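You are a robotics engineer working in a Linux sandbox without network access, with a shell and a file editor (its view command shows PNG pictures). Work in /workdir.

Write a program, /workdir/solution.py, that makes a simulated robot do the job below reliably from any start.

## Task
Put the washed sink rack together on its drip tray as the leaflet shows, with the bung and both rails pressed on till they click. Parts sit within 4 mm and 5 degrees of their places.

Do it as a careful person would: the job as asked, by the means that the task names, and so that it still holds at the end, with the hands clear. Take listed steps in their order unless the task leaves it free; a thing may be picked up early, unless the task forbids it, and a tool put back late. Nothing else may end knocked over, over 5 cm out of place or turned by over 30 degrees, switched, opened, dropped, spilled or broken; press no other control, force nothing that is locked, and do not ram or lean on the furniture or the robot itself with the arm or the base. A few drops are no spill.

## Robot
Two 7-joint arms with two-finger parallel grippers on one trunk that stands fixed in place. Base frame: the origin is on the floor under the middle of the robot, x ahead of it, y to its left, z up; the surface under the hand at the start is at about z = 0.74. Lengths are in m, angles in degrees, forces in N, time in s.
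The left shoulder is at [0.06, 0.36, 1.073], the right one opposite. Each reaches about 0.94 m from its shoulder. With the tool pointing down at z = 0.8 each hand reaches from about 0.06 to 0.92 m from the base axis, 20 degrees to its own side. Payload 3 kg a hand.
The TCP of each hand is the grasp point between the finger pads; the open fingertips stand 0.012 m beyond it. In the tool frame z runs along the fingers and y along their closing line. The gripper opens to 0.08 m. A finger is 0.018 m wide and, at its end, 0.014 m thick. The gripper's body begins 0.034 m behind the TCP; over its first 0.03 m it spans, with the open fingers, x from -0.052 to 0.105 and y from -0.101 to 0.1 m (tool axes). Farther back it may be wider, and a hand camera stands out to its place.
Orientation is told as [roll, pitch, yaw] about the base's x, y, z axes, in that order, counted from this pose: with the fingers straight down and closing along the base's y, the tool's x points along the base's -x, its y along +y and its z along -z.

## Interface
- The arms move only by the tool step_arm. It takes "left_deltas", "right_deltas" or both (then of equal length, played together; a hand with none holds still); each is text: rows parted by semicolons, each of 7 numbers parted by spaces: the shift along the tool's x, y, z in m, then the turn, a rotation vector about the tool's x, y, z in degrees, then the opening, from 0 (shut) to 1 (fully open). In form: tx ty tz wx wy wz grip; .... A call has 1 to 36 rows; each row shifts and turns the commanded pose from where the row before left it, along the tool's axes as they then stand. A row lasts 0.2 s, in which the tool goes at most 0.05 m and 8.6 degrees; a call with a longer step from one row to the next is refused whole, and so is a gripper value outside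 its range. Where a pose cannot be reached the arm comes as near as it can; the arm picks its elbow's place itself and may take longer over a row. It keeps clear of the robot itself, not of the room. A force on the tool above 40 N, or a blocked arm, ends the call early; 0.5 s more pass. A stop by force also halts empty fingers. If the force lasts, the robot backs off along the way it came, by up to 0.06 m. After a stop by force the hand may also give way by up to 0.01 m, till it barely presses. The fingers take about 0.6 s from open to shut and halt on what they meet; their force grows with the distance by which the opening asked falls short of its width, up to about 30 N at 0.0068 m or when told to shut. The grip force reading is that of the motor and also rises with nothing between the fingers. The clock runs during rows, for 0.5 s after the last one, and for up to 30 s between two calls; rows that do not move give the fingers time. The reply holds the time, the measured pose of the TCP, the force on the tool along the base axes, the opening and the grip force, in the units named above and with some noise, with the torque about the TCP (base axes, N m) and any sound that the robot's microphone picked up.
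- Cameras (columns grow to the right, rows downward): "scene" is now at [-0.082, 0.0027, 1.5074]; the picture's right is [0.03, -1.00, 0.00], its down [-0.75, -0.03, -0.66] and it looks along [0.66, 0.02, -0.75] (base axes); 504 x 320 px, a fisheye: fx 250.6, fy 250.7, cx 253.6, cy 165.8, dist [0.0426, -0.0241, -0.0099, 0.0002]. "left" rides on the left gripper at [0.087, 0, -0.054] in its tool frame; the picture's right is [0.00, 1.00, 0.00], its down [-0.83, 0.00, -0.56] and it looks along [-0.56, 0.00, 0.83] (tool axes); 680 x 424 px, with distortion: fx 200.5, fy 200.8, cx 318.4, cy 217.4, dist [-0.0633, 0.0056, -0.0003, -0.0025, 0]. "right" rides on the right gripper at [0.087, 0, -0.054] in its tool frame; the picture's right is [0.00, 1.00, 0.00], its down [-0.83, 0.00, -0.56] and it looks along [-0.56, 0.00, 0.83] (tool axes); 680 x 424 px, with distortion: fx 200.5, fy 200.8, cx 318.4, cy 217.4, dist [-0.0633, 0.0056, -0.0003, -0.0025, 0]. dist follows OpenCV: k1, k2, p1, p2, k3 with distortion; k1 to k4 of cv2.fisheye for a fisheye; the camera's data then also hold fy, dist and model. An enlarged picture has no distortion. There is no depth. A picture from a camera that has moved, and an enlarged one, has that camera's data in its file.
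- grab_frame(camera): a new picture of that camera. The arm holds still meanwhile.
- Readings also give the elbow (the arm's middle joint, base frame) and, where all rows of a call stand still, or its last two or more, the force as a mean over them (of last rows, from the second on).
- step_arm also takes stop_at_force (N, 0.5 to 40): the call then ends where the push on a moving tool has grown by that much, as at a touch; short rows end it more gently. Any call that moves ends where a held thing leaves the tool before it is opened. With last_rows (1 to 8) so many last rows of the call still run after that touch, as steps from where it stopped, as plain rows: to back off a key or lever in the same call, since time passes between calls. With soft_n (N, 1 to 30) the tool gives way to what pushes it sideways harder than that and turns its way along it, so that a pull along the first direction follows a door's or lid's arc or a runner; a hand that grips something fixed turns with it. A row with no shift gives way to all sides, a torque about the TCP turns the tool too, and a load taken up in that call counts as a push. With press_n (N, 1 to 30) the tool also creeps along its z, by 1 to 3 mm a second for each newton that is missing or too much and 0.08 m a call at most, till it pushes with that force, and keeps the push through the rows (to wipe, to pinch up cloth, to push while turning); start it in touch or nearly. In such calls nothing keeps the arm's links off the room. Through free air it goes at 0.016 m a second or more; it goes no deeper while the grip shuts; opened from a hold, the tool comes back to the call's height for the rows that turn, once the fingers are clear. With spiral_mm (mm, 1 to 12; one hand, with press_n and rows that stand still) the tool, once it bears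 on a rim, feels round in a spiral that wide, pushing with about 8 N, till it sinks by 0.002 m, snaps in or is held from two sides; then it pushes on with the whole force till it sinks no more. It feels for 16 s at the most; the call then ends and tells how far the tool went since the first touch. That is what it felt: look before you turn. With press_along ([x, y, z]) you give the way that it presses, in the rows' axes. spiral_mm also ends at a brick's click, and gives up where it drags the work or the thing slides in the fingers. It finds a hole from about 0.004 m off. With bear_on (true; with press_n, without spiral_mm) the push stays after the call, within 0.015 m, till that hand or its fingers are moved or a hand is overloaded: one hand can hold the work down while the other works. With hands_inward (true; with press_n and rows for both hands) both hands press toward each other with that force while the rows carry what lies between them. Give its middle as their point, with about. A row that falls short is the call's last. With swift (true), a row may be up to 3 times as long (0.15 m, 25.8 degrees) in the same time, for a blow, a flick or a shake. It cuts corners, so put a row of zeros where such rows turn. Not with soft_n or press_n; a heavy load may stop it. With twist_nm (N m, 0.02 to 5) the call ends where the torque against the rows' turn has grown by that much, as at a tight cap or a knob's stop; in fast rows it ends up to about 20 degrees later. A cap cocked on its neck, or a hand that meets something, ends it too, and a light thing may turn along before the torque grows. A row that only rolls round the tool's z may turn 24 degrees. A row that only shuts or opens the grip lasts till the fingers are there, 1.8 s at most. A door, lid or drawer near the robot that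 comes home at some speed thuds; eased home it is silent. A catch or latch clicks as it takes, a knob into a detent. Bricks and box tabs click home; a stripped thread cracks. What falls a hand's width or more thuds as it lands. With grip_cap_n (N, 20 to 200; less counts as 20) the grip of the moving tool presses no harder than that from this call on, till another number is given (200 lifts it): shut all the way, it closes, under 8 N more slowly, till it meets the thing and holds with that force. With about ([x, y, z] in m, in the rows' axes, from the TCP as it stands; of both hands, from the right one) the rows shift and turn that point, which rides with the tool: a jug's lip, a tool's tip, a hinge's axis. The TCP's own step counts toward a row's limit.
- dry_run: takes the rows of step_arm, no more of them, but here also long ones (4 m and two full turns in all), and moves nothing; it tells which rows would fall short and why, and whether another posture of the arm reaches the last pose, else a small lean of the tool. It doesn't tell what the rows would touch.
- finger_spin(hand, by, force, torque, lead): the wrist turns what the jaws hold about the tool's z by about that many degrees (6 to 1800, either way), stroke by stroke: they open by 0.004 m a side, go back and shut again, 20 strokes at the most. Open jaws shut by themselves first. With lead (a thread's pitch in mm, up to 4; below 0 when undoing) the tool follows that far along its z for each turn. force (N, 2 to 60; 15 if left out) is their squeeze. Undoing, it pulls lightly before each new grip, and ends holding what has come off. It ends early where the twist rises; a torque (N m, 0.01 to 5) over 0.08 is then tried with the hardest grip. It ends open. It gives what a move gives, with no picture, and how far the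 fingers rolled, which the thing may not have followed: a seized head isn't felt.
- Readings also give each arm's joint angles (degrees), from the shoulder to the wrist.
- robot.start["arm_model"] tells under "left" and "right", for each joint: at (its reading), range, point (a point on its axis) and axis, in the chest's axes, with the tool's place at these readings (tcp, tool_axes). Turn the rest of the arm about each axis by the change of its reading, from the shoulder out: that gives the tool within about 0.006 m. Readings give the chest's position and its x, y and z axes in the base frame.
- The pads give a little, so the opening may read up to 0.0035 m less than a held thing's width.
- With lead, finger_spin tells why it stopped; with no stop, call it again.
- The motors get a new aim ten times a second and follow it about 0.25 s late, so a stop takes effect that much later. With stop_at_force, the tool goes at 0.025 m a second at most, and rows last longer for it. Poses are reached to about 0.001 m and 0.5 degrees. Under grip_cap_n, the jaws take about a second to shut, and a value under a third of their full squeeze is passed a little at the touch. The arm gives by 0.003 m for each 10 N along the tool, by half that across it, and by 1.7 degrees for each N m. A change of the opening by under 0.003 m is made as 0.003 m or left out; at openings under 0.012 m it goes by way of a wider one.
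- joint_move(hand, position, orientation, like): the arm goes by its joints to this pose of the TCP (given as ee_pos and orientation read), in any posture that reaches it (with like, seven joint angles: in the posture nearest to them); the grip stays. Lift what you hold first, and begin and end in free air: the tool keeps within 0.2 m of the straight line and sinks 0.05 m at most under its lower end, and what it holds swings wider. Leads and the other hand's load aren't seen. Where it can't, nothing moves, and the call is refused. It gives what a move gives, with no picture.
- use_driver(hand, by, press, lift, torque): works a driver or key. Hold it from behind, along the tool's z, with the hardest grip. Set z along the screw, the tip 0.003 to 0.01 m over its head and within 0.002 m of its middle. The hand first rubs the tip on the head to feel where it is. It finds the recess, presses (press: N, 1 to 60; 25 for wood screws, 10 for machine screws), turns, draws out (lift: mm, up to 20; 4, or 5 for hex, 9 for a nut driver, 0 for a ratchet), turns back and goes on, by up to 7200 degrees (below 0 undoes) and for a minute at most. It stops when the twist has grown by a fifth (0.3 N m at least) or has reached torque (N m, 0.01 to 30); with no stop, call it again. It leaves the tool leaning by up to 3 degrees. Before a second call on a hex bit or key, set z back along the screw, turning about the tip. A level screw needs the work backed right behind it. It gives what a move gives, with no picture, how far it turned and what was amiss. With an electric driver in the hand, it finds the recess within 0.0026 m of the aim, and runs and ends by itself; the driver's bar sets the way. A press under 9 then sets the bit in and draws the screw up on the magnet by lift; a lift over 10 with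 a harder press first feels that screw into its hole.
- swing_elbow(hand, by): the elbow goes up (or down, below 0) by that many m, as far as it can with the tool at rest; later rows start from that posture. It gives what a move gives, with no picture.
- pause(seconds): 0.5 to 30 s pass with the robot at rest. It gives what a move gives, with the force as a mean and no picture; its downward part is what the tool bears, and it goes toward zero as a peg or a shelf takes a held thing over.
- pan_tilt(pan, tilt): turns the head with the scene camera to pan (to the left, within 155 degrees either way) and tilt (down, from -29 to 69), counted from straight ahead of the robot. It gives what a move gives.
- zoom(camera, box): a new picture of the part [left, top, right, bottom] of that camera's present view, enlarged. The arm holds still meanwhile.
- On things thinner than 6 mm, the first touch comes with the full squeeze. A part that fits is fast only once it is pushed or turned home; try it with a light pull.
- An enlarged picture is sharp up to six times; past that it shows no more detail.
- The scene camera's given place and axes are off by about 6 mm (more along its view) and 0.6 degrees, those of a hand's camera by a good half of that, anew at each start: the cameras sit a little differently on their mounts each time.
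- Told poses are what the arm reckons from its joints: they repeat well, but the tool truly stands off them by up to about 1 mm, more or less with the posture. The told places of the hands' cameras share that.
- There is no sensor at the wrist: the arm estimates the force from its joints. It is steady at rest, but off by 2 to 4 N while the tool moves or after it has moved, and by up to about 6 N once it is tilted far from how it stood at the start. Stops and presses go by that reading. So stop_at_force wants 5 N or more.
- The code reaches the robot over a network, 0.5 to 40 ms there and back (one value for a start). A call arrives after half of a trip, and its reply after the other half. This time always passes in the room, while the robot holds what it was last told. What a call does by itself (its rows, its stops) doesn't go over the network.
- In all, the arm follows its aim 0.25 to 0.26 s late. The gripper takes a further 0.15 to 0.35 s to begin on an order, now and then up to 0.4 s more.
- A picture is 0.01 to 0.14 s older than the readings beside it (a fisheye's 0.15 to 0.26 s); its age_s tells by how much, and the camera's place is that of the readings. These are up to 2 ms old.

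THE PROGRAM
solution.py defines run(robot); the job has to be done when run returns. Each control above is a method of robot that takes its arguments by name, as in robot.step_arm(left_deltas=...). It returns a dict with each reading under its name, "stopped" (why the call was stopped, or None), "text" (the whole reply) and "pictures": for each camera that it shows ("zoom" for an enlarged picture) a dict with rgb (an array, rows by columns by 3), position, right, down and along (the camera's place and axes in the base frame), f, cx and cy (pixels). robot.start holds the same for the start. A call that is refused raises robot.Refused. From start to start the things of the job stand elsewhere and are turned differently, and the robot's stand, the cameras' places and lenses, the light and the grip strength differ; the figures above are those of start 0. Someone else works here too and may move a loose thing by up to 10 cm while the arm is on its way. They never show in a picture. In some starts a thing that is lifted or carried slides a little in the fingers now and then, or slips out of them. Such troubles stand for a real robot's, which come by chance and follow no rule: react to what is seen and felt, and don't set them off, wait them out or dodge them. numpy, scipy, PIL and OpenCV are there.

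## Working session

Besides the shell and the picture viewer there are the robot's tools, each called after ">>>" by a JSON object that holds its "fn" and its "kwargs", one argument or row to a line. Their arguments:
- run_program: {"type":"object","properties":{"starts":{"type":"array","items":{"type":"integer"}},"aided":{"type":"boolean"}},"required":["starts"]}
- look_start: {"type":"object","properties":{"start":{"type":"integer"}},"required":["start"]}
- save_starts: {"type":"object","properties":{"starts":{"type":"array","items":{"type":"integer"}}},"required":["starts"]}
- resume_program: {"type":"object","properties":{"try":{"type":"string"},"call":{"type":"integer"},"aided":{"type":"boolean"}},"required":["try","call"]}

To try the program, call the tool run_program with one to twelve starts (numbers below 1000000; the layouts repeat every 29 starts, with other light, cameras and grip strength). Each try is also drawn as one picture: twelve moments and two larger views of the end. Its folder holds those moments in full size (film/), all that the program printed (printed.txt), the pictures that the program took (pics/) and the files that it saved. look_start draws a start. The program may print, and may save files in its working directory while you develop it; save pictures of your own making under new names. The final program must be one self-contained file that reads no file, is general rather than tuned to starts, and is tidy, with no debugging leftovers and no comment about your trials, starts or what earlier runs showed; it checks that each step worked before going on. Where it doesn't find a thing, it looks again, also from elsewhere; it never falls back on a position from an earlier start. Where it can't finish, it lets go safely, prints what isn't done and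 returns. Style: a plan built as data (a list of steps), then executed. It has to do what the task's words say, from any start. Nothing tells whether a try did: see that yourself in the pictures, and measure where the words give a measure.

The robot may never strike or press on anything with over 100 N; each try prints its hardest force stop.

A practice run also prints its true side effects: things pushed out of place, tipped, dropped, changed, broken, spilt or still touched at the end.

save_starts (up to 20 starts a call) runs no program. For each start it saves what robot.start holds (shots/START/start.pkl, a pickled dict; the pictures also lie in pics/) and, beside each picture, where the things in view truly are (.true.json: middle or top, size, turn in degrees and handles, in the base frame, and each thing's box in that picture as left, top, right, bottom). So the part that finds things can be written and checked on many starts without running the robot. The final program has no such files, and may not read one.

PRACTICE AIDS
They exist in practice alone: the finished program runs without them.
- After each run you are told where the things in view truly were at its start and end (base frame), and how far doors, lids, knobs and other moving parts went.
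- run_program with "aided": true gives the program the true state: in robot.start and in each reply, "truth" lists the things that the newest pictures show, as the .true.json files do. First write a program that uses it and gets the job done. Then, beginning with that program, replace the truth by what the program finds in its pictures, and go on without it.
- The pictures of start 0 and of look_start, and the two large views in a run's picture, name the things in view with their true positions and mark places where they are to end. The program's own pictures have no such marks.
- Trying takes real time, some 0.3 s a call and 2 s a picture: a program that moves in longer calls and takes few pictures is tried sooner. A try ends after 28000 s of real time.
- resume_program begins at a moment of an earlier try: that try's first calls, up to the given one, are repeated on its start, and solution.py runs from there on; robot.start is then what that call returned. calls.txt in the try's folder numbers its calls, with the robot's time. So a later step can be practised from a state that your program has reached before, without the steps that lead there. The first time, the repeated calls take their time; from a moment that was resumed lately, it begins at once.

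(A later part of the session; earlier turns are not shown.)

```bash
cd /workdir; sed -n 420,530p src/g_job.py; cat src/f_scene.py
```

```text
        """Puts the load in, clicks it home if it has a catch, lets go and sees that it sits."""
        load, base = self.load, self.placed[step.base]
        arm, clicks = load.arm, load.arm.clicks
        place = min(step.places, key=lambda place: norm((base.pose @ place - seat)[:3, :3]))
        for attempt in range(TRIES):
            seat = self.line_up(step, place, -arm.sign * (-1) ** attempt)
            if self.lower(step, seat):
                if step.clicks and arm.clicks == clicks:
                    if attempt and step.slack > step.depth:
                        arm.feel_round()
                    self.press(arm, 28)
                    note("pressed", (load.pose - seat)[:3, 3], arm.clicks - clicks)  #dev
                if not step.clicks or arm.clicks > clicks or attempt > 0:
                    break
            elif attempt and not step.clicks and load.height_over(seat) < 6.5:
                # It stops a little short each time, so it is home and has slid in the fingers.
                break
            note("RETRY")  #dev
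            arm.go(shift(z=max(step.depth + 12 - load.height_over(seat), 5)) @ arm.aim, pace=6)
        else:
            raise Trouble(f"the {step.name} does not go in")
        self.let_go()
        for force in (28, 35):
            if step.clicks and arm.clicks == clicks:
                note("FINGERTIPS")  #dev
                self.poise_over(arm, load.part, tool_pose(load.part.middle, arm.posture(arm.aim)[3]))
                self.press(arm, force)
                self.lift_off(arm)
        seated = self.sits(arm, load.part, base, place)
        if step.clicks and arm.clicks > clicks:
            load.part.pose = base.pose @ place
        elif step.clicks or not seated:
            self.dropped.add(load.part)
            raise Trouble(f"the {step.name} does not {'click' if seated else 'sit in its place'}")

    def sits(self, arm, part, base, place):
        """Looks whether the part is in its place; if not, notes where it is."""
        part.pose = base.pose @ place
        picture = arm.look(np.r_[part.corners, part.middle + 40 * np.array([X, -X, Y, -Y])])
        self.follow_rack([picture], part.middle)
        part.pose = base.pose @ place
        found = fit([part], [picture], 0.7 * FREE, self.things, shift(*part.middle))
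        if found.support < 0.55:
            found = best_fit([part], [picture], near_and_far(*1.5 * FREE), self.things, shift(*part.middle))
        off = untwist(shift(*-part.middle) @ found.move @ shift(*part.middle))
        note("after", off, found.support, found.count)  #dev
        show(picture, self.things)  #dev
        if found.support < 0.42 or norm(off[:3]) > 3.5 or norm(off[3:]) > 4.5:
            part.pose = found.move @ part.pose
            return False
        return True

    # ---- steps

    def free_hand(self):
        """After a mishap: puts back what is held, or looks for what was lost."""
        arm, load = self.active, self.load
        if load and load.firm:
            load.hold = load.first_hold
            self.use(arm)
            self.set_down(load.refuge, look=False)
            return
        self.load = None
        if load:
            arm.set_grip(load.grip.width + 4)
        arm.go(arm.aim @ shift(z=-30), pace=8)
        if load:
            load.part.pose = load.landing()
            self.dropped.add(load.part)
            self.begun = load.part
            self.find_again(load.part)

    def do(self, step):
        for attempt in range(TRIES):
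            try:
                if attempt:
                    self.free_hand()
                seat = self.fetch(step)
                part = self.load.part
                self.put_in(step, seat)
                self.placed[step.name] = part
                return
            except Trouble as trouble:
                print(f"{step.name}: {trouble}")
        raise Trouble(f"the {step.name} failed {TRIES} times")

    def withdraw(self):
        """Leaves both hands empty and clear of the work."""
        if self.load:
            self.free_hand()
        for arm in self.arms.values():
            self.park(arm)


def run(robot):
    job = Job(robot)
    try:
        job.survey()
        for step in PLAN:
            job.do(step)
    except (Trouble, robot.Refused) as trouble:
        print(f"Stopping: {trouble}")
    try:
        job.withdraw()
    except (Trouble, robot.Refused) as trouble:
        print(f"The hands are not clear: {trouble}")
    undone = [step.name for step in PLAN if step.name not in job.placed]
    print("Not done: " + ", ".join(undone) if undone else "The rack is together.")

# ---------------------------------------------------------------------------- scene

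WORKTOP = ((490, 990), (-560, 720))
BEHIND_WORKTOP = ((880, 1150), (-300, 500))
TALLEST = TABLE + 125

# How far off a thing may be, in three shifts and three turns: on the table, anywhere, and between the pads.
FLAT, FREE, HELD = np.array([[1, 1, 0, 0, 0, 1], [1, 1, 1, 0.5, 0.5, 0.5], [1.5, 0.4, 1.5, 0.8, 1.5, 0.4]])

# A part may slide down this far in the fingers.
SAG = 15

# Target, distance, yaw and lean of each arm's looks over the table.
SURVEY = {
    "right": [((730, 70, TABLE), 290, 25, 10), ((760, 20, TABLE), 270, 85, 12), ((760, -290, TABLE), 300, 75, 0),
              ((740, -240, TABLE), 330, 0, 0), ((760, -220, TABLE), 300, -60, 0), ((700, 50, TABLE), 300, -35, 6)],
    "left": [((760, 130, TABLE), 290, -25, 8), ((700, 140, TABLE), 300, 45, 6), ((760, 450, TABLE), 330, 0, 0),
             ((770, 230, TABLE), 280, -85, 5)]}

# What is to be found on the table, the most striking things first.
STOCK = ("leaflet", "holder", "end", "end", "divider", "bung", "block", "rail", "rail", "rest")

# How each kind rests on the table, and the turns about the vertical at which to look for it.
STANCES = {"rod": shift(z=ROD_RADIUS), "hoop": shift(z=3) @ spin(X, 90), "leaflet": spin(Y, 25)}
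TURNS = {"tray": range(0, 360, 2), "leaflet": range(-32, 33, 4), "holder": range(0, 180, 8),
         "end": range(0, 360, 4), "divider": range(0, 180, 8), "rail": range(0, 180, 4), "bung": [0],
         "block": range(0, 180, 6), "rest": range(0, 180, 3), "rod": range(0, 180, 2), "hoop": range(0, 360, 6)}

# The parts that a support carries at first, and where.
CARRIED = {"block": ("hoop", [shift(0, way * BLOCK_PITCH / 2, 4) for way in (1, -1)]),
           "rest": ("rod", [shift(i * REST_PITCH, 0, 19) @ spin(Z, 90) for i in range(-3, 4)])}


def search(kind, pictures, known, area=WORKTOP):
    """A thing of this kind that is not yet known, or None."""
    spread, count, rounds, least = 3 * FLAT, 4, 4, 0.38
    if kind == "tray":
        spread, count, rounds, least = np.array([4, 4, 3, 0.4, 0.4, 2]), 10, 1, 0.62
    if kind == "leaflet":
        spread, area = np.array([4, 6, 0, 0, 2, 2]), BEHIND_WORKTOP
    stance, ruled_out = shift(z=TABLE) @ STANCES.get(kind, np.eye(4)), list(known)
    for _ in range(rounds):
        offers = []
        for pose in likely_poses(kind, pictures, area, stance, TURNS[kind], count, ruled_out):
            found = fit([Thing(kind, pose)], pictures, spread, known)
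            thing = Thing(kind, found.move @ pose)
            offers.append((found.support + colour_share(thing, pictures, known) / 2, found, thing))
        if not offers:
            break
        score, found, thing = max(offers, key=lambda offer: offer[0])
        note("search", kind, thing.pose[:3, 3], round(heading(thing.pose)), round(score, 2), round(found.support, 2), found.count)  #dev
        if found.support > least and score > 0.75 and found.count > 60:
            return thing
        ruled_out.append(thing)
    return None


def search_near(lost, pictures, known):
    """Where a thing that was pushed has got to, or None."""
    kind, area, offers = lost.kind, [(value - 160, value + 160) for value in lost.middle[:2]], []
    stance = shift(z=TABLE) @ STANCES.get(kind, np.eye(4))
    for pose in [lost.pose, *likely_poses(kind, pictures, area, stance, TURNS[kind], 3, known)]:
        thing = Thing(kind, pose)
        found = fit([thing], pictures, 3 * FLAT, known, shift(*thing.middle))
        thing.pose = found.move @ pose
        share = colour_share(thing, pictures, known)
        note("  offer", kind, untwist(thing.pose), found.support, share, found.count)  #dev
        if found.support > 0.42 and share > 0.5 and found.count > 60:
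            offers.append((found.support + share / 2, thing))
    return max(offers, key=lambda offer: offer[0])[1] if offers else None


def search_fallen(guess, pictures, scatters, known):
    """The best match for a part that came to rest at or round the guessed pose, whichever way up, and its score."""
    kind, shape = guess.kind, guess.shape
    poses, scores = fallen_poses(guess, pictures, scatters, known)
    fits = [fit([Thing(kind, pose)], pictures, np.array([1, 1, 0.5, 0.5, 0.5, 1]), known,
                shift(*moved(pose, shape.middle))) for pose in poses]
    # Highlights draw more edges on steel than the model has, so its scores run higher and its fits tell little.
    if shape.colour == "steel":
        scores -= 0.3
    else:
        scores += [(found.support - 0.3) * found.count / max(1, *(other.count for other in fits)) / 2 for found in fits]
    pose = fits[scores.argmax()].move @ poses[scores.argmax()]
    note("  fallen", kind, moved(pose, shape.middle), pose[2, :3], np.round(100 * scores), fits[scores.argmax()].support)  #dev
    if kind == "rod":
        pose = pose @ spin(X, np.degrees(np.arctan2(-pose[2, 1], pose[2, 2])))
    if kind == "rail" and pose[2, 2] < 0:
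        pose = pose @ spin(X, 180, shape.middle)
    return Thing(kind, pose), scores.max()


def parking(arm):
    return tool_pose((480, 470 * arm.sign, 1020), 0)


def without_rods(group):
    """The outlines of shiny rods are too faint to locate a group by."""
    return [thing for thing in group if thing.kind != "rod"]


@dataclass
class Load:
    """A part in a hand.

    `hold` is its pose in the tool's frame. It goes from `origin` to `goal`, or after a mishap to `refuge`.
    """
    arm: Arm
    part: Thing
    grip: Grip
    hold: np.ndarray
    first_hold: np.ndarray
    origin: np.ndarray
    goal: np.ndarray
    refuge: np.ndarray

    @property
    def pose(self):
        return self.arm.pose @ self.hold

    @property
    def firm(self):
        return max(self.grip.width - 3.5, 1.2) < self.arm.opening < self.grip.width + 2.5

    def tool_for(self, pose):
        return pose @ inv(self.hold)

    def slide(self, depth):
        """The shift, in the tool's frame, of a part that slides this far down between the pads."""
        return shift(*depth * unit(-self.arm.pose[2, :3] * (1, 0, 1)))

    def sag(self, depth):
        """The move to where the part is if it has slid this far since it was gripped."""
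        return self.arm.pose @ self.slide(depth) @ self.first_hold @ inv(self.pose)

    def height_over(self, pose):
        return (self.pose - pose)[2, 3]

    def landing(self):
        """Where the part most likely comes down if it slips out here."""
        near = [pose for pose in (self.origin, self.goal) if norm((pose - self.pose)[:2, 3]) < 25]
        return near[0] if near else shift(z=-self.height_over(self.origin)) @ self.pose


class Workplace:
    """The arms, what they know of the table, and how they get about over it."""

    def __init__(self, robot):
        self.arms = {side: Arm(robot, side) for side in ("right", "left")}
        self.things, self.placed = [], {}
        self.dropped, self.confirmed = set(), []
        self.active = self.load = None

    def loose(self, *kinds):
        return [thing for thing in self.things if thing.kind in kinds and thing not in self.placed.values()]

    def without(self, *left_out):
        return [thing for thing in self.things if thing not in left_out]

    def with_riders(self, thing):
        """The thing and all that moves with it."""
        if thing.kind == "tray":
            return list(self.placed.values())
        kind, slots = CARRIED.get(thing.kind, (None, []))
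        return [thing] + [part for part in self.loose(kind)
                          if any(norm((thing.pose @ slot - part.pose)[:3, 3]) < 12 for slot in slots)]

    def room_at(self, tool, opening):
        """The room round the hand and its load, even if that sags."""
        if not self.load:
            return room_round(np.r_[HAND_BODY, finger_boxes(opening)], tool, self.things).min()
        others, load = self.without(self.load.part), self.load
        return min(room_round(np.r_[HAND_BODY, finger_boxes(load.grip.width)], tool, others).min(),
                   *(room_round(load.part.shape.boxes, shift(z=-sag) @ tool @ load.hold, others).min()
                     for sag in (0, SAG)))

    def travel(self, arm, target):
        """Up, across and down: an empty hand over everything, a load no higher than needed."""
        lowest = max(arm.aim[2, 3], target[2, 3])
        if not self.load and norm((target - arm.aim)[:2, 3]) > 40:
            lowest = max(lowest, TALLEST + 15)
        for top in lowest + np.arange(0, 250, 8):
            start, end = (shift(z=top - pose[2, 3]) @ pose for pose in (arm.aim, target))
            if all(self.room_at(tool, arm.grip) > 6 for tool in [start, *arm.line(start, end, 14)]):
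                break
        arm.go(start, end, target, pace=25 if self.load else 40)

    def park(self, arm):
        self.travel(arm, parking(arm))

    def other(self, arm):
        return self.arms["left" if arm.side == "right" else "right"]

    def use(self, arm):
        """Gets the other arm out of the way, and both out of awkward postures."""
        if self.active is not arm:
            self.park(self.other(arm))
            self.active = arm
        for each in self.arms.values():
            if each.wound_up:
                self.park(each)
                each.unwind()

    def look_from(self, arm, pose, points=None):
        self.use(arm)
        arm.grip = 80.0
        self.travel(arm, pose)
        return arm.look(points)

    def look_all_over(self, arm, nearer=0):
        return [self.look_from(arm, shift(-nearer, nearer * arm.sign / 2) @ arm.view(*view))
                for view in SURVEY[arm.side]]

    def meet_tray(self, arm):
        """Looks over the table until the tray is found and has served to true the arm's camera."""
        for nearer in (0, 40, 80):
            pictures = self.look_all_over(arm, nearer)
            arm.table_colour = table_colour(pictures)
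            for picture in pictures:
                arm.mount, arm.zoom = arm.told_mount, 1.0
                tray = search("tray", [picture], [])
                if tray:
                    tray.pose = shift(z=TABLE - tray.pose[2, 3]) @ upright_at(tray.pose)
                    if any(calibrate(arm, tray, pictures) < 1.5 for _ in range(4)):
                        note("calibrated", arm.side, tray.pose[:3, 3], heading(tray.pose), untwist(inv(arm.told_mount) @ arm.mount), arm.zoom)  #dev
                        return tray, pictures
        raise Trouble("the tray is not to be seen")

    def survey(self):
        pictures = []
        for arm in self.arms.values():
            tray, seen = self.meet_tray(arm)
            pictures += seen
        self.things, self.placed = [tray], {"tray": tray}
        missed = [kind for kind in STOCK if not self.add(search(kind, pictures, self.things))]
        for kind in missed:
            self.add(self.find(kind, self.things))

    def add(self, thing):
        """Takes note of a thing that was found, and of the parts that it carries."""
        if thing:
            kind, slots = CARRIED.get(thing.kind, (None, []))
            self.things += [thing] + [Thing(kind, thing.pose @ slot) for slot in slots]
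        return thing

    def find(self, kind, known):
        """Looks all over for a thing, from new places; gives it or None."""
        for nearer, arm in itertools.product((30, 70), self.arms.values()):
            thing = search(kind, self.look_all_over(arm, nearer), known)
            if thing:
                return thing
        return None

    def look_round(self, spot, turns, reach=None):
        """Pictures of the spot from several sides: wide ones, or enlarged to show this far round it."""
        arm = self.arms["left" if spot[1] > 60 else "right"]
        shown = spot + reach * np.array([X, -X, Y, -Y]) if reach else None
        return [self.look_from(arm, arm.over(spot, arm.easy_yaw(shift(*spot)) + turn * arm.sign), shown)
                for turn in turns]

    def find_pushed(self, lost, known):
        pictures = self.look_round(lost.middle, (45, -40))
        thing = search_near(lost, pictures, known)
        return thing or search_near(lost, pictures + self.look_round(lost.middle, (95, 5)), known)

    def find_fallen(self, lost, known):
        """Finds the part roughly in wide pictures, then well in enlarged ones."""
        pictures = self.look_round(lost.middle, (95, 45, -40))
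        self.follow_rack(pictures, self.placed["tray"].middle, play=2)
        thing, _ = search_fallen(lost, pictures, np.geomspace(25, 110, 14), known)
        show(pictures[-1], known + [thing])  #dev
        pictures = self.look_round(thing.middle, (-50, 20, 90), thing.shape.radius + 25)
        thing, score = search_fallen(thing, pictures, (3, 5, 8, 12), known)
        show(pictures[-1], known + [thing])  #dev
        return thing if score > 0.42 else None

    def find_again(self, lost):
        """Looks for a thing that is not where it was thought to be: round that place, then all over."""
        note("LOST", lost.kind, lost.pose[:3, 3])  #dev
        group = self.with_riders(lost)
        known = self.without(*group)
        thing = None if lost in self.dropped else self.find_pushed(lost, known)
        if not thing and GRIPS[lost.kind]:
            thing = self.find_fallen(lost, known)
        thing = thing or self.find(lost.kind, known)
        if not thing:
            self.things.remove(lost)
            return
        if norm(thing.middle - lost.middle) < 5:
            self.confirmed.append(lost)
        self.move(group, thing.pose @ inv(lost.pose))

    @staticmethod
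    def move(group, move):
        for thing in group:
            thing.pose = move @ thing.pose

    def nothing_moved(self, picture):
        """Checks the things in a wide picture, and finds again those that are gone."""
        gone = []
        for thing in [self.placed["tray"], *self.loose(*STOCK[1:])]:
            shown = picture.inside(picture.pixels(thing.corners)).mean()
            if shown >= 0.25 and thing not in self.confirmed:
                group = self.with_riders(thing)
                found = fit(without_rods(group), [picture], np.array([2, 2, 0.4, 0, 0, 0.8]), self.things)
                note("  sees", thing.kind, shown, untwist(inv(thing.pose) @ found.move @ thing.pose)[[0, 1, 5]], found.support, found.count, colour_share(thing, [picture], self.things))  #dev
                if found.count > 50 and found.support < 0.34:
                    gone.append(thing)
                elif found.count > 150 and found.support > 0.5 and shown == 1:
                    self.move(group, shift(z=-found.move[2, 3]) @ found.move)
        show(picture, self.things)  #dev
        for thing in gone:
            self.find_again(thing)
        return not gone

    def follow_rack(self, pictures, spot, play=1.0):
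        """The tray lies loose, so the rack may have slid a little."""
        rack = list(self.placed.values())
        self.move(rack, shift(z=TABLE - rack[0].pose[2, 3]))
        found = best_fit(without_rods(rack), pictures, near_and_far(play, play, 0.4, 0, 0, play / 4), self.things,
                         shift(*spot), margin=0.01)
        note("rack", moved(found.move, spot) - spot, heading(found.move), (found.move @ rack[0].pose)[:2, 3], found.support, found.count)  #dev
        if found.support > 0.45 and found.count > 60:
            self.move(rack, found.move)
```

```bash
cd /workdir; cat src/a_poses.py src/b_shapes.py
```

```text
"""Puts the sink rack together on its drip tray, in the leaflet's order.

Every part has a small solid model. The hand cameras find the parts by colour and
locate them by fitting the models' edges; a part is located once more in the fingers,
together with its seat, just before it goes in. Lengths are in mm, angles in degrees,
and a pose is a 4x4 matrix in the robot's base frame.
"""
import functools
import itertools
import re
from dataclasses import dataclass

import cv2
import numpy as np
from scipy.optimize import least_squares
from scipy.spatial.transform import Rotation

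# ---------------------------------------------------------------------------- poses

X, Y, Z = np.eye(3)
NONE = np.zeros(3)
inv = np.linalg.inv
norm = np.linalg.norm


def twist(six):
    """The pose with this shift and rotation vector."""
    pose = np.eye(4)
    pose[:3, :3] = cv2.Rodrigues(np.radians(np.asarray(six[3:], float)))[0]
    pose[:3, 3] = six[:3]
    return pose


def untwist(pose):
    return np.r_[pose[:3, 3], Rotation.from_matrix(pose[:3, :3]).as_rotvec(degrees=True)]


def shift(x=0.0, y=0.0, z=0.0):
    return twist([x, y, z, 0, 0, 0])


def spin(axis, degrees, about=NONE):
    return shift(*about) @ twist([0, 0, 0, *(axis * degrees)]) @ shift(*np.negative(about))


def moved(pose, points):
    points = np.asarray(points, float)
    return cv2.transform(points.reshape(1, -1, 3), pose[:3]).reshape(points.shape) if points.size else points


def moved_by_each(poses, points):
    return points @ poses[:, :3, :3].transpose(0, 2, 1) + poses[:, None, :3, 3]


def dot(vectors, others):
    return np.einsum("...i,...i->...", vectors, others)


def unit(vectors):
    return vectors / np.maximum(np.sqrt(dot(vectors, vectors)), 1e-9)[..., None]


def heading(pose):
    return np.degrees(np.arctan2(pose[1, 0], pose[0, 0]))


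def upright_at(pose):
    return shift(*pose[:3, 3]) @ spin(Z, heading(pose))


def spread_out(points, count):
    """Indices of `count` points that lie far from each other."""
    chosen, gap = [], norm(points - points.mean(0), axis=1)
    for _ in range(min(count, len(points))):
        chosen.append(gap.argmax())
        to_new = norm(points - points[chosen[-1]], axis=1)
        gap = to_new if len(chosen) == 1 else np.minimum(gap, to_new)
    return np.array(chosen)


def box_corners(box, grow=0):
    """A box is a row of its low corner and its high corner."""
    return np.array(list(itertools.product(*zip(box[:3] - grow, box[3:] + grow))))


def box_gaps(points, boxes):
    """Signed distance from each point to each box."""
    over = np.maximum(boxes[:, :3] - points[:, None], points[:, None] - boxes[:, 3:])
    return norm(np.maximum(over, 0), axis=2) + np.minimum(over.max(2), 0)


def box_pair_gaps(boxes, others, pose):
    """How far each of the other boxes, placed at `pose`, stands off the faces of each box."""
    middles = moved(pose, (others[:, :3] + others[:, 3:]) / 2)
    halves = (others[:, 3:] - others[:, :3]) / 2 @ np.abs(pose[:3, :3]).T
    return (np.maximum(boxes[:, None, :3] - middles, middles - boxes[:, None, 3:]) - halves).max(2)


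def behind_boxes(points, eye, boxes, pose, grow):
    """Which points the boxes, grown a little and placed at `pose`, hide from `eye`."""
    local = moved(inv(pose), points)
    ray = moved(inv(pose), eye) - local
    ray[np.abs(ray) < 1e-6] = 1e-6
    low = (boxes[:, :3] - grow - local[:, None]) / ray[:, None]
    high = (boxes[:, 3:] + grow - local[:, None]) / ray[:, None]
    enter, leave = np.minimum(low, high).max(2), np.maximum(low, high).min(2)
    return ((enter < leave) & (leave > 0) & (enter < 1)).any(1)


DOWN = spin(Y, 180)
HALF_TURN = spin(Z, 180)

# --------------------------------------------------------------------------- shapes
# A shape's origin is the middle of its foot (a rod's: of its axis), x runs along it.

TABLE = 740.0
TRAY_FLOOR, POCKET_TOP = 4.0, 15.6
LEFT_POCKET, RIGHT_POCKET = (0, 150), (0, -80)
HOLDER_POCKET, DRAIN = (45, -137), (-60, -137)
END_HEIGHT, NOTCH_PITCH, NOTCH_DEPTH, NOTCH_BACK = 50.0, 26.0, 11.0, 6.5
RAIL_HEIGHT, ROD_HALF, ROD_RADIUS, ROD_CHAMFER = 14.0, 121.0, 5.0, 1.0
REST_PITCH, BLOCK_PITCH = 32.0, 40.0


class Shape:
    """Edges that a camera can see, probes that show its colour, boxes that take up room, marks that fix its pose."""

    def __init__(self, colour, spacing=3.0, bright_top=False):
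        self.colour, self.spacing, self.bright_top = colour, spacing, bright_top
        self.rows, self.boxes, self.probes, self.marks = [], [], [], []

    def line(self, start, end, face, other_face, radius=0.0):
        """An edge between two faces, given by their normals."""
        start, way = np.array(start, float), np.subtract(end, start)
        count = max(2, int(norm(way) / self.spacing))
        for share in (np.arange(count) + 1) / (count + 1):
            self.rows.append(np.r_[start + share * way, unit(way), face, other_face, radius])

    def tube(self, start, end, radius):
        """The two outlines of a cylinder."""
        for side in (1, -1):
            self.line(start, end, NONE, NONE, side * radius)

    def ring(self, centre, radius, cap, outward, axis=Z, count=24):
        """A round edge; `cap` and `outward` give the signs of its two faces' normals."""
        for angle in np.arange(count) * 2 * np.pi / count:
            spoke = np.cos(angle) * Y + np.sin(angle) * np.cross(axis, Y)
            self.rows.append(np.r_[centre + radius * spoke, np.cross(axis, spoke),
                                   cap * axis, outward * spoke, 0])

    def frame(self, centre, half_x, half_y, cap, outward, corner=0.0):
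        """A level rectangle of edges."""
        for side in (1, -1):
            for along, across, length, width in ((X, Y, half_x, half_y), (Y, X, half_y, half_x)):
                middle, arm = centre + side * width * across, (length - corner) * along
                self.line(middle - arm, middle + arm, cap * Z, outward * side * across)

    def posts(self, half_x, half_y, top):
        for i, j in itertools.product((1, -1), repeat=2):
            self.line((i * half_x, j * half_y, 0), (i * half_x, j * half_y, top), i * X, j * Y)

    def box(self, xs, ys, zs):
        self.boxes.append([min(xs), min(ys), min(zs), max(xs), max(ys), max(zs)])

    def block(self, half_x, half_y, top):
        self.frame(top * Z, half_x, half_y, 1, 1)
        self.frame(NONE, half_x, half_y, -1, 1)
        self.posts(half_x, half_y, top)
        self.box((-half_x, half_x), (-half_y, half_y), (0, top))

    def pocket(self, centre, half_x, half_y, wall, top, corner=1.0):
        """Four walls round an opening."""
        x, y = centre
        self.frame(np.r_[x, y, top], half_x, half_y, 1, -1, corner)
        self.frame(np.r_[x, y, top], half_x + wall, half_y + wall, 1, 1, corner)
        for side in (1, -1):
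            self.box((x + side * half_x, x + side * (half_x + wall)), (y - half_y, y + half_y), (0, top))
            self.box((x - half_x, x + half_x), (y + side * half_y, y + side * (half_y + wall)), (0, top))

    def finish(self):
        rows, self.boxes = np.array(self.rows), np.array(self.boxes, float)
        self.points, self.tangents, self.radii = rows[:, :3], rows[:, 3:6], rows[:, 12]
        self.faces = rows[:, 6:12].reshape(-1, 2, 3)
        clouds = []
        for box in self.boxes:
            axes = [np.linspace(a, b, 2 + int((b - a) / (5 if b - a < 260 else 10)))
                    for a, b in zip(box[:3], box[3:])]
            clouds.append(np.stack(np.meshgrid(*axes), -1).reshape(-1, 3))
        cloud = np.concatenate(clouds)
        self.cloud = cloud[box_gaps(cloud, self.boxes).min(1) > -0.01]
        self.low, self.high = self.cloud.min(0), self.cloud.max(0)
        self.middle = (self.low + self.high) / 2
        self.corners = box_corners(np.r_[self.low, self.high])
        inner = self.cloud - np.clip((self.cloud - self.middle) * 0.3, -3, 3)
        self.probes = np.array(self.probes) if self.probes else inner[spread_out(inner, 28)]
        self.marks = np.array(self.marks) if self.marks else self.probes[:4]
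        self.radius = norm(self.high - self.middle)
        pairs = [(i, i + bit) for i in range(8) for bit in (1, 2, 4) if not i & bit]
        self.box_edges = np.concatenate([box_corners(box)[pairs] for box in self.boxes])
        return self


def tray_shape():
    shape = Shape("white", 5, bright_top=True)
    shape.pocket((0, 0), 108, 171, 4, 17.7, corner=14)
    shape.box((-108, 108), (-171, 171), (0, TRAY_FLOOR))
    shape.spacing = 4
    shape.pocket(LEFT_POCKET, 98.65, 12.6, 3.8, POCKET_TOP)
    shape.pocket(RIGHT_POCKET, 98.65, 12.6, 3.8, POCKET_TOP)
    shape.pocket(HOLDER_POCKET, 35.6, 25.6, 2.85, POCKET_TOP)
    shape.ring(np.r_[DRAIN, POCKET_TOP], 14, 1, 1)
    shape.ring(np.r_[DRAIN, POCKET_TOP], 9.4, 1, -1)
    shape.box(np.add(DRAIN[0], (-10, 10)), np.add(DRAIN[1], (-10, 10)), (0, POCKET_TOP))
    return shape


def end_shape():
    """Its notches are open toward +y."""
    shape, top, floor = Shape("blue"), END_HEIGHT - 0.3, END_HEIGHT - NOTCH_DEPTH
    length, side, back = 97.9, 11.9, -NOTCH_BACK
    shape.frame(NONE, length, side, -1, 1)
    shape.posts(length, side, top)
    shape.line((-length, -side, top), (length, -side, top), Z, -Y)
    shape.box((-length, length), (-side, side), (0, floor))
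    shape.box((-length, length), (-side, back), (floor, top))
    cuts = [-length, *(i * NOTCH_PITCH + half for i in range(-3, 4) for half in (-5.5, 5.5)), length]
    for a, b in zip(cuts[::2], cuts[1::2]):
        shape.line((a, side, top), (b, side, top), Z, Y)
        shape.box((a, b), (-side, side), (floor, top))
    for a, b in zip(cuts[1::2], cuts[2::2]):
        shape.line((a, back, top), (b, back, top), Z, Y)
        shape.line((a, side, floor), (b, side, floor), Z, Y)
        for x, face in ((a, X), (b, -X)):
            shape.line((x, back, top), (x, side, top), Z, face)
            shape.line((x, side, floor), (x, side, top), Y, face)
    for way in (1, -1):
        shape.line((way * length, -side, top), (way * length, side, top), Z, way * X)
        shape.tube((way * 91, 0, top), (way * 91, 0, top + 8), 3.35)
        shape.ring(np.r_[way * 91, 0, top], 3.35, 0, 1, count=12)
        shape.box((way * 88.6, way * 93.4), (-2.4, 2.4), (top, top + 10))
    return shape


def rail_shape():
    shape = Shape("blue")
    shape.block(100, 12.03, RAIL_HEIGHT)
    for x, radius in ((91, 3.7), (-91, 3.7), (39, 3.33), (-39, 3.33)):
        shape.ring(np.r_[x, 0, RAIL_HEIGHT], radius, 1, 0, count=20)
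    return shape


def holder_shape():
    shape = Shape("blue")
    shape.pocket((0, 0), 32, 22, 3, 89.2, corner=5)
    shape.frame(NONE, 35, 25, -1, 1, corner=5)
    shape.box((-32, 32), (-22, 22), (0, 3))
    for i, j in itertools.product((1, -1), repeat=2):
        shape.tube((i * 30, j * 20, 2), (i * 30, j * 20, 86), 5)
    return shape


def divider_shape():
    shape = Shape("white")
    shape.block(31, 1.6, 104.5)
    shape.block(1.6, 21.1, 85)
    # Its foot is mostly in shadow.
    shape.probes = [(x, 0, z) for z in (102, 55, 88, 72) for x in (-28, 28, -17, 17)] + [(0, 0, 94), (0, 0, 102)]
    shape.probes += [(0, y, 84) for y in (-19, -10, 10, 19)]
    return shape


def bung_shape():
    shape = Shape("red", 1.5)
    shape.ring(25 * Z, 11, 1, 0, count=32)
    shape.ring(22.8 * Z, 13, 1, 1, count=32)
    shape.ring(8.7 * Z, 13, -1, 1, count=32)
    shape.ring(0.5 * Z, 8.7, -1, 1)
    shape.tube(8.7 * Z, 22.8 * Z, 13)
    shape.tube(1 * Z, 8 * Z, 8.85)
    for half_x, half_y in ((12, 5), (9.2, 9.2), (5, 12)):
        shape.box((-half_x, half_x), (-half_y, half_y), (8.7, 24.5))
    shape.box((-6, 6), (-6, 6), (0, 8.7))
    shape.marks = [NONE, 25 * Z]
    return shape


def hoop_shape():
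    shape = Shape("steel", 2)
    shape.tube((-29, 0, 65), (29, 0, 65), 2.97)
    shape.box((-35, 35), (-2.1, 2.1), (62.9, 67.1))
    for way in (1, -1):
        shape.tube((way * 39, 0, 1), (way * 39, 0, 55), 2.97)
        shape.ring(np.r_[way * 39, 0, 0.3], 2.9, -1, 1)
        shape.box((way * 36.9, way * 41.1), (-2.1, 2.1), (0, 61))
    return shape


def rod_shape():
    shape = Shape("steel")
    shape.tube(-ROD_HALF * X, ROD_HALF * X, ROD_RADIUS)
    for way in (1, -1):
        shape.ring(way * (ROD_HALF - ROD_CHAMFER) * X, ROD_RADIUS, way, 1, axis=X, count=32)
    for half_y, half_z in ((4.6, 1.9), (1.9, 4.6)):
        shape.box((-ROD_HALF, ROD_HALF), (-half_y, half_y), (-half_z, half_z))
    shape.marks = [-ROD_HALF * X, ROD_HALF * X]
    return shape


def block_shape():
    """The wooden block that the hoops stand in."""
    shape = Shape("wood")
    shape.block(55, 35, 15.5)
    return shape


def rest_shape():
    """The notched wooden rest that the rods lie on."""
    shape = Shape("wood", 4)
    cuts = [-124, *(i * REST_PITCH + half for i in range(-3, 4) for half in (-5.4, 5.4)), 124]
    for y in (80, -80):
        shape.frame(y * Y, 124, 10, 0, 1)
        shape.box((-124, 124), (y - 10, y + 10), (0, 14))
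        for a, b in zip(cuts[::2], cuts[1::2]):
            shape.frame(np.r_[(a + b) / 2, y, 18.7], (b - a) / 2, 10, 1, 1)
            shape.box((a, b), (y - 10, y + 10), (14, 18.7))
            shape.probes += [((a + b) / 2, y + aside, 18.7) for aside in (-5, 5)]
    shape.box((-10, 10), (-70, 70), (0, 5.5))
    return shape


def leaflet_shape():
    shape = Shape("white", 6)
    shape.line((0, -210, 0), (0, 210, 0), -X, NONE)
    for y in (210, -210):
        shape.line((0, y, 0), (0, y, 200), -X, NONE)
    shape.box((0, 2), (-210, 210), (0, 290))
    shape.probes = [(0, y, z) for y in range(-200, 201, 25) for z in (5, 30)]
    return shape


SHAPES = {make.__name__.removesuffix("_shape"): make().finish() for make in (
    tray_shape, end_shape, rail_shape, holder_shape, divider_shape, bung_shape,
    hoop_shape, rod_shape, block_shape, rest_shape, leaflet_shape)}

FINGERTIPS = 12.0
HAND_BODY = np.array([
    [-20, -100, -48, 20, 100, -35], [-30, -102, -112, 30, 102, -48], [-62, -62, -280, 62, 62, -112],
    [-55, -18, -88, -28, 18, -46], [72, -14, -88, 110, 14, -50], [25, -6, -105, 75, 6, -66]], float)


def finger_boxes(opening):
    """The room that the fingers take up, in the tool's frame."""
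    boxes = []
    for half_x, inner, outer, low, high in ((9, 0, 14.3, -9, 11), (11, 4, 20, -17, -9), (12.5, 8, 25.5, -35, -17)):
        boxes.append([-half_x, opening / 2 + inner, low, half_x, opening / 2 + outer, high])
        boxes.append([-half_x, -opening / 2 - outer, low, half_x, -opening / 2 - inner, high])
    return np.array(boxes)


@dataclass(eq=False)
class Thing:
    kind: str
    pose: np.ndarray

    @property
    def shape(self):
        return SHAPES[self.kind]

    @property
    def middle(self):
        return moved(self.pose, self.shape.middle)

    @property
    def corners(self):
        return moved(self.pose, self.shape.corners)

    @property
    def cloud(self):
        return moved(self.pose, self.shape.cloud)

    @property
    def tipped(self):
        return bool(self.pose[2, 2] < 0.85)

    @property
    def extent(self):
        """What a picture of the thing should show; a rod may have slid along its axis."""
        return moved(self.pose, self.shape.corners * (1.2 if self.kind == "rod" else 1, 1, 1))
```

```bash
cd /workdir; cat src/d_arms.py; ls runs/043_start62 | tail -32; cat dev/off.py; cat dev/build.py
```

```text
# ----------------------------------------------------------------------------- arms

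class Trouble(Exception):
    """Something went wrong that another try may mend."""


def tool_pose(place, yaw, lean=NONE):
    """Fingers down and turned by `yaw`, then leant by a rotation vector."""
    return twist([*place, *lean]) @ spin(Z, yaw) @ DOWN


def camera_pose(shot):
    pose = np.eye(4)
    pose[:3] = np.array([shot["right"], shot["down"], shot["along"], np.multiply(shot["position"], 1000)]).T
    return twist(untwist(pose))


class Arm:
    """One arm, with its gripper and camera."""

    def __init__(self, robot, side):
        self.robot, self.side, self.sign = robot, side, 1 if side == "left" else -1
        self.shoulder = np.array([60, 360 * self.sign, 1073])
        self.read(robot.start)
        self.aim, self.grip, self.easy_joints = self.pose, 80.0, self.joints
        self.lens = robot.start["pictures"][side]
        self.mount = self.told_mount = inv(self.pose) @ camera_pose(self.lens)
        self.zoom, self.table_colour, self.clicks = 1.0, None, 0

    def read(self, reply):
        reading = {key.partition("_")[2]: value for key, value in reply.items() if key.startswith(self.side)}
        self.pose = shift(*np.multiply(reading["ee_pos"], 1000))
        self.pose[:3, :3] = Rotation.from_euler("xyz", reading["orientation"], degrees=True).as_matrix()
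        self.pose = self.pose @ DOWN
        self.opening = reading["opening"] * 1000
        self.force = np.array(reading.get("mean force", reading["force"]))
        self.joints = reading["joint angles"]

    def posture(self, pose):
        """The pose's place, yaw and lean; the yaw is counted as the wrist can reach it."""
        lean = unit(np.cross(-Z, pose[:3, 2])) * np.degrees(np.arccos(np.clip(-pose[2, 2], -1, 1)))
        yaw = heading(twist([0, 0, 0, *-lean]) @ pose @ DOWN)
        middle = self.easy_yaw(pose)
        return np.r_[pose[:3, 3], middle + (yaw - middle + 180) % 360 - 180, lean]

    def easy_yaw(self, pose):
        way = pose[:3, 3] - self.shoulder
        return np.degrees(np.arctan2(way[1], way[0])) - 45 * self.sign

    def reach_to_spare(self, pose):
        """How much farther the arm could stretch, or the wrist turn or bend outward."""
        way = pose[:3, 3] - 207 * pose[:3, 2] - self.shoulder
        along, outward = way @ pose[:3, 2], unit(way[:2]) @ pose[:2, 2]
        stretch = np.hypot(along, norm(way - along * pose[:3, 2]) - 88)
        return min(717 - stretch, 150 - abs(self.posture(pose)[3] - self.easy_yaw(pose)), 300 * (0.8 - outward))

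    def line(self, start, end, pace=30.0):
        """Poses from `start` to `end`, at most `pace` apart, that begin and end gently."""
        a, b = self.posture(start), self.posture(end)
        count = max(norm((b - a)[:3]) / pace, norm((b - a)[3:]) / min(7.0, pace / 2), 1e-3)
        steps = np.ones(int(np.ceil(count)))
        if len(steps) > 1:
            steps = np.r_[0.3, steps, 0.3]
        postures = a + np.outer(np.cumsum(steps) / steps.sum(), b - a)
        return [tool_pose(row[:3], row[3], row[4:]) for row in postures]

    def follow(self, poses, **options):
        """Steps through the poses; gives the last reply."""
        for first in range(0, len(poses), 36):
            chain = [self.aim, *poses[first:first + 36]]
            steps = [untwist(inv(a) @ b) for a, b in zip(chain, chain[1:])]
            rows = [(*step[:3] / 1000, *step[3:], self.grip / 80) for step in steps]
            deltas = ";".join(" ".join(f"{value:.6f}" for value in row) for row in rows)
            reply = self.robot.step_arm(**{self.side + "_deltas": deltas}, **options)
            self.read(reply)
            self.aim = chain[-1]
            with open("track.txt", "a") as o: o.write(f"{_calls[0]} {self.side} {(self.aim - chain[0])[:3, 3]} {(self.pose - self.aim)[:3, 3]} {untwist(self.pose @ inv(self.aim))[3:]} {self.opening:.1f} {self.force} {options} {bool(reply['stopped'])}\n")  #dev
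            self.clicks += bool(re.search(r"heard:.*(snap|click)", reply["text"]))
            if reply["stopped"]:
                self.aim = self.pose
                row = re.search(r"stopped in row (\d+).*on the row's line", reply["text"])
                if row:
                    start, step = chain[int(row[1]) - 1], steps[int(row[1]) - 1]
                    share = untwist(inv(start) @ self.pose)[:3] @ step[:3] / max(step[:3] @ step[:3], 1e-6)
                    self.aim = start @ twist(step * min(share, 1))
                break
        return reply

    @property
    def miss(self):
        """How far the tool is from its aim; a turn counts by what it does to a part's end."""
        six = untwist(inv(self.pose) @ self.aim)
        return max(norm(six[:3]), 1.6 * norm(six[3:]))

    def go(self, *targets, pace=30.0):
        """Moves through free air, by way of all the targets."""
        poses = [self.aim]
        for target in targets:
            poses += self.line(poses[-1], target, pace)
        self.glide(poses[1:])
        self.trim(2.0)

    def glide(self, poses):
        reply = self.follow(poses + poses[-1:] * 2)
        if reply["stopped"]:
            raise Trouble(f"the {self.side} arm was stopped: {reply['stopped']}")

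    def trim(self, within):
        """Makes up for what the arm falls short of its aim, unless something is in the way."""
        for _ in range(2):
            if self.miss > within and norm(self.force) < 8:
                target, self.aim = self.aim, self.pose
                self.glide(self.line(self.aim, target))
        if self.miss > 2.5:
            self.aim = self.pose
            raise Trouble(f"the {self.side} arm does not get where it should")

    @property
    def wound_up(self):
        """The shoulder's first and third joints can turn against each other toward their ends."""
        return min(abs(self.joints[0]), abs(self.joints[2])) > 80

    def unwind(self):
        """Takes an easy posture for the tool's pose; there has to be free air all round."""
        orientation = Rotation.from_matrix((self.aim @ DOWN)[:3, :3]).as_euler("xyz", degrees=True)
        self.read(self.robot.joint_move(hand=self.side, position=(self.aim[:3, 3] / 1000).tolist(),
                                        orientation=orientation.tolist(), like=self.easy_joints))
        note("UNWOUND", self.side, self.joints, untwist(inv(self.pose) @ self.aim))  #dev
        self.aim = self.pose

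    def feel(self, target, force, pace):
        """Moves toward the target until something pushes back with this force; tells whether it did."""
        return bool(self.follow(self.line(self.aim, target, pace), stop_at_force=force)["stopped"])

    def feel_round(self):
        """Presses down lightly and feels round in a spiral until the load sinks."""
        self.follow([self.aim] * 2, press_n=10, spiral_mm=5, press_along=[float(value) for value in -self.aim[2, :3]])
        self.aim = self.pose

    def wipe(self, target, force):
        """Creeps down until it presses with this force, and keeps pressing on the way to the target."""
        self.follow([self.aim] * 9 + self.line(self.aim, target, 3), press_n=force)
        self.aim = self.pose

        self.grip = float(np.clip(opening, 0, 80))
        self.follow([self.aim] * 3)

    def look(self, points=None):
        """An enlarged picture that shows these points, or else a wide one."""
        box = [95, 20, 545, 300]
        if points is not None:
            local = moved(inv(self.pose @ self.mount), points)
            flat = np.clip(local[:, :2] / np.maximum(local[:, 2:], 5), -1.3, 1.3)
            square = (flat ** 2).sum(1, keepdims=True)
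            flat *= 1 + self.lens["dist"][0] * square + self.lens["dist"][1] * square ** 2
            pixels = np.clip(flat * self.lens["f"] + (self.lens["cx"], self.lens["cy"]), 0, (680, 424))
            half = np.clip(((np.ptp(pixels, axis=0) + 20) / (680, 424)).max(), 1 / 6, 0.75) * np.array([340, 212])
            # If not all the points fit in, those behind the fingers are left out.
            middle = np.minimum((pixels.min(0) + pixels.max(0)) / 2, (680, pixels[:, 1].min() - 10 + half[1]))
            middle = np.clip(middle, half, (680, 424) - half)
            box = [int(value) for value in (*middle - half, *middle + half)]
        shot = self.robot.zoom(camera=self.side, box=box)["pictures"]["zoom"]
        return Picture(shot, self)

    def view(self, target, distance, yaw, lean=0.0):
        """The tool's pose, leaning forward by `lean`, that has `target` amid a wide picture."""
        pose = spin(Z, yaw) @ spin(Y, -lean) @ DOWN
        middle = self.mount[:3, 3] + distance * unit(Z - 0.33 * X)
        return shift(*np.subtract(target, moved(pose, middle))) @ pose

    def over(self, spot, yaw):
        """The tool's pose, within reach, for a wide picture of the table round `spot`."""
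        pose = self.view((*spot[:2], TABLE), 270, yaw)
        inward = shift(*10 * unit((self.shoulder - spot) * (1, 1, 0)))
        for _ in range(25):
            if self.reach_to_spare(pose) < 10:
                pose = inward @ pose
        return pose
t_346.pkl
t_352h.pkl
t_355.pkl
t_355s.pkl
t_364.pkl
t_367.pkl
t_370.pkl
t_371.pkl
t_378h.pkl
t_381.pkl
t_381s.pkl
t_390.pkl
t_393.pkl
t_395.pkl
t_396.pkl
t_402.pkl
t_402h.pkl
t_411.pkl
t_413.pkl
t_415.pkl
t_416.pkl
t_429.pkl
t_435.pkl
t_441.pkl
t_447.pkl
t_454.pkl
t_460.pkl
t_467.pkl
t_473.pkl
t_480.pkl
t_486.pkl
track.txt
import sys,glob,json,time,pickle
sys.path.insert(0,"/workdir/dev"); from build import source; exec(source(True))
np.set_printoptions(precision=2,suppress=True,linewidth=170)
def truth(s):
    T={}
    for c in ('scene','right','left'):
        for t in json.load(open(f'/workdir/shots/{s}/pics/000_{c}.true.json'))['things']: T[(t['name'],tuple(t['centre']))]=t
    K={'rack end':'end','rack rod':'rod','plate hoop':'hoop','chopstick holder':'holder','cross divider':'divider','drain bung':'bung','clamp rail':'rail'}
    return [Thing(K[t['name']],shift(t['centre'][0]*1000,t['centre'][1]*1000,{'rack rod':759,'plate hoop':744}.get(t['name'],740))@spin(Z,t['yaw']+90*(-1 if t['name']=='rack rod' else 1))) for t in T.values()]
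def survey_data(run):
    s=int(run.split('start')[1])
    class R: start=pickle.load(open(f'/workdir/shots/{s}/start.pkl','rb'))
    arms={h:Arm(R,h) for h in('left','right')}; pics={h:[] for h in arms}
    for (h,p0,p1),fn in zip(pickle.load(open(f'/workdir/runs/{run}/log.pkl','rb')),sorted(glob.glob(f'/workdir/runs/{run}/pics/*zoom.png'))):
        j=json.load(open(fn[:-4]+'.json')); j['rgb']=cv2.imread(fn)[:,:,::-1]; arms[h].pose=p0; pics[h].append(Picture(j,arms[h]))
    return s,arms,pics
def overlay(pic,things,scale=1):
    im=np.clip(pic.rgb,0,255).astype(np.uint8)[:,:,::-1].copy()
    if scale!=1: im=cv2.resize(im,None,fx=scale,fy=scale,interpolation=cv2.INTER_CUBIC)
    for t in things:
        P,_,_=model_edges(t,pic,things)
        for u,v in (pic.pixels(P)+.5)*scale-.5: cv2.circle(im,(int(u*8),int(v*8)),5,(0,255,0),-1,cv2.LINE_AA,3)
    return cv2.rotate(im,cv2.ROTATE_180)
def sheet(fn,ims,cols):
    H,W=ims[0].shape[:2]; M=np.zeros((-(-len(ims)//cols)*H,cols*W,3),np.uint8)
    for k,i in enumerate(ims): M[k//cols*H:k//cols*H+i.shape[0],k%cols*W:k%cols*W+i.shape[1]]=i[:H,:W]
    cv2.imwrite(fn,M)
def note(*a): print(*a)
def show(*a): pass
_calls=[0]
class _A: pass
def pic_name(run,n):
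    ps=sorted(int(f[-7:-4]) for f in glob.glob(f'/workdir/runs/{run}/p_*.pkl')); zs=sorted(glob.glob(f'/workdir/runs/{run}/pics/*_zoom.png'))
    return zs[-len(ps):][ps.index(n)][:-4]
def load_pic(run,n,arm=None):
    d=pickle.load(open(f'/workdir/runs/{run}/p_{n:03d}.pkl','rb')); fn=pic_name(run,n)
    if arm is None: arm=_A(); vars(arm).update(d)
    else: arm.pose,arm.opening=d['pose'],d['opening']
    j=json.load(open(fn+'.json')); j['rgb']=cv2.imread(fn+'.png')[:,:,::-1]; return Picture(j,arm)
def load_things(run,n,tag=''): return [Thing(k,p) for k,p in pickle.load(open(f'/workdir/runs/{run}/t_{n:03d}{tag}.pkl','rb'))]
def survey_of(run):
    if run.startswith('012'): return survey_data(run)
    s=int(run.split('start')[1]); ns=sorted(int(f[-7:-4]) for f in glob.glob(f'/workdir/runs/{run}/p_*.pkl'))[:10]
    arms={}; pics={'right':[],'left':[]}
    for n in ns:
        d=pickle.load(open(f'/workdir/runs/{run}/p_{n:03d}.pkl','rb')); h=d['side']
        if h not in arms: arms[h]=_A(); vars(arms[h]).update(d); arms[h].mount=d['told_mount']; arms[h].zoom=1.0
        pics[h].append(load_pic(run,n,arms[h]))
    return s,arms,pics
import sys,glob,base64,zlib,re
# usage: build.py final | build.py LAST [state.pkl] [extra.py]
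def source(dev):
    out=[]
    for l in ''.join(open(f).read() for f in sorted(glob.glob('/workdir/src/*.py'))).split('\n'):
        if l.endswith('#dev') and not dev or l.endswith('#final') and dev: continue
        out.append(re.sub(r'  #(dev|final)$','',l))
    return '\n'.join(out)
if __name__=='__main__':
    a=sys.argv[1:]; parts=[source(a[0]!='final')]
    if a[0]!='final':
        st=[x for x in a if x.endswith('.pkl')]
        parts+=[open('/workdir/dev/hooks.py').read(),'LAST = %d\nSTATE = %r\n'%(int(a[0]),base64.b64encode(zlib.compress(open(st[0],'rb').read())).decode() if st else '')]
        parts+=[open(x).read() for x in a if x.endswith('.py')]
    open('/workdir/solution.py','w').write(''.join(parts))
```

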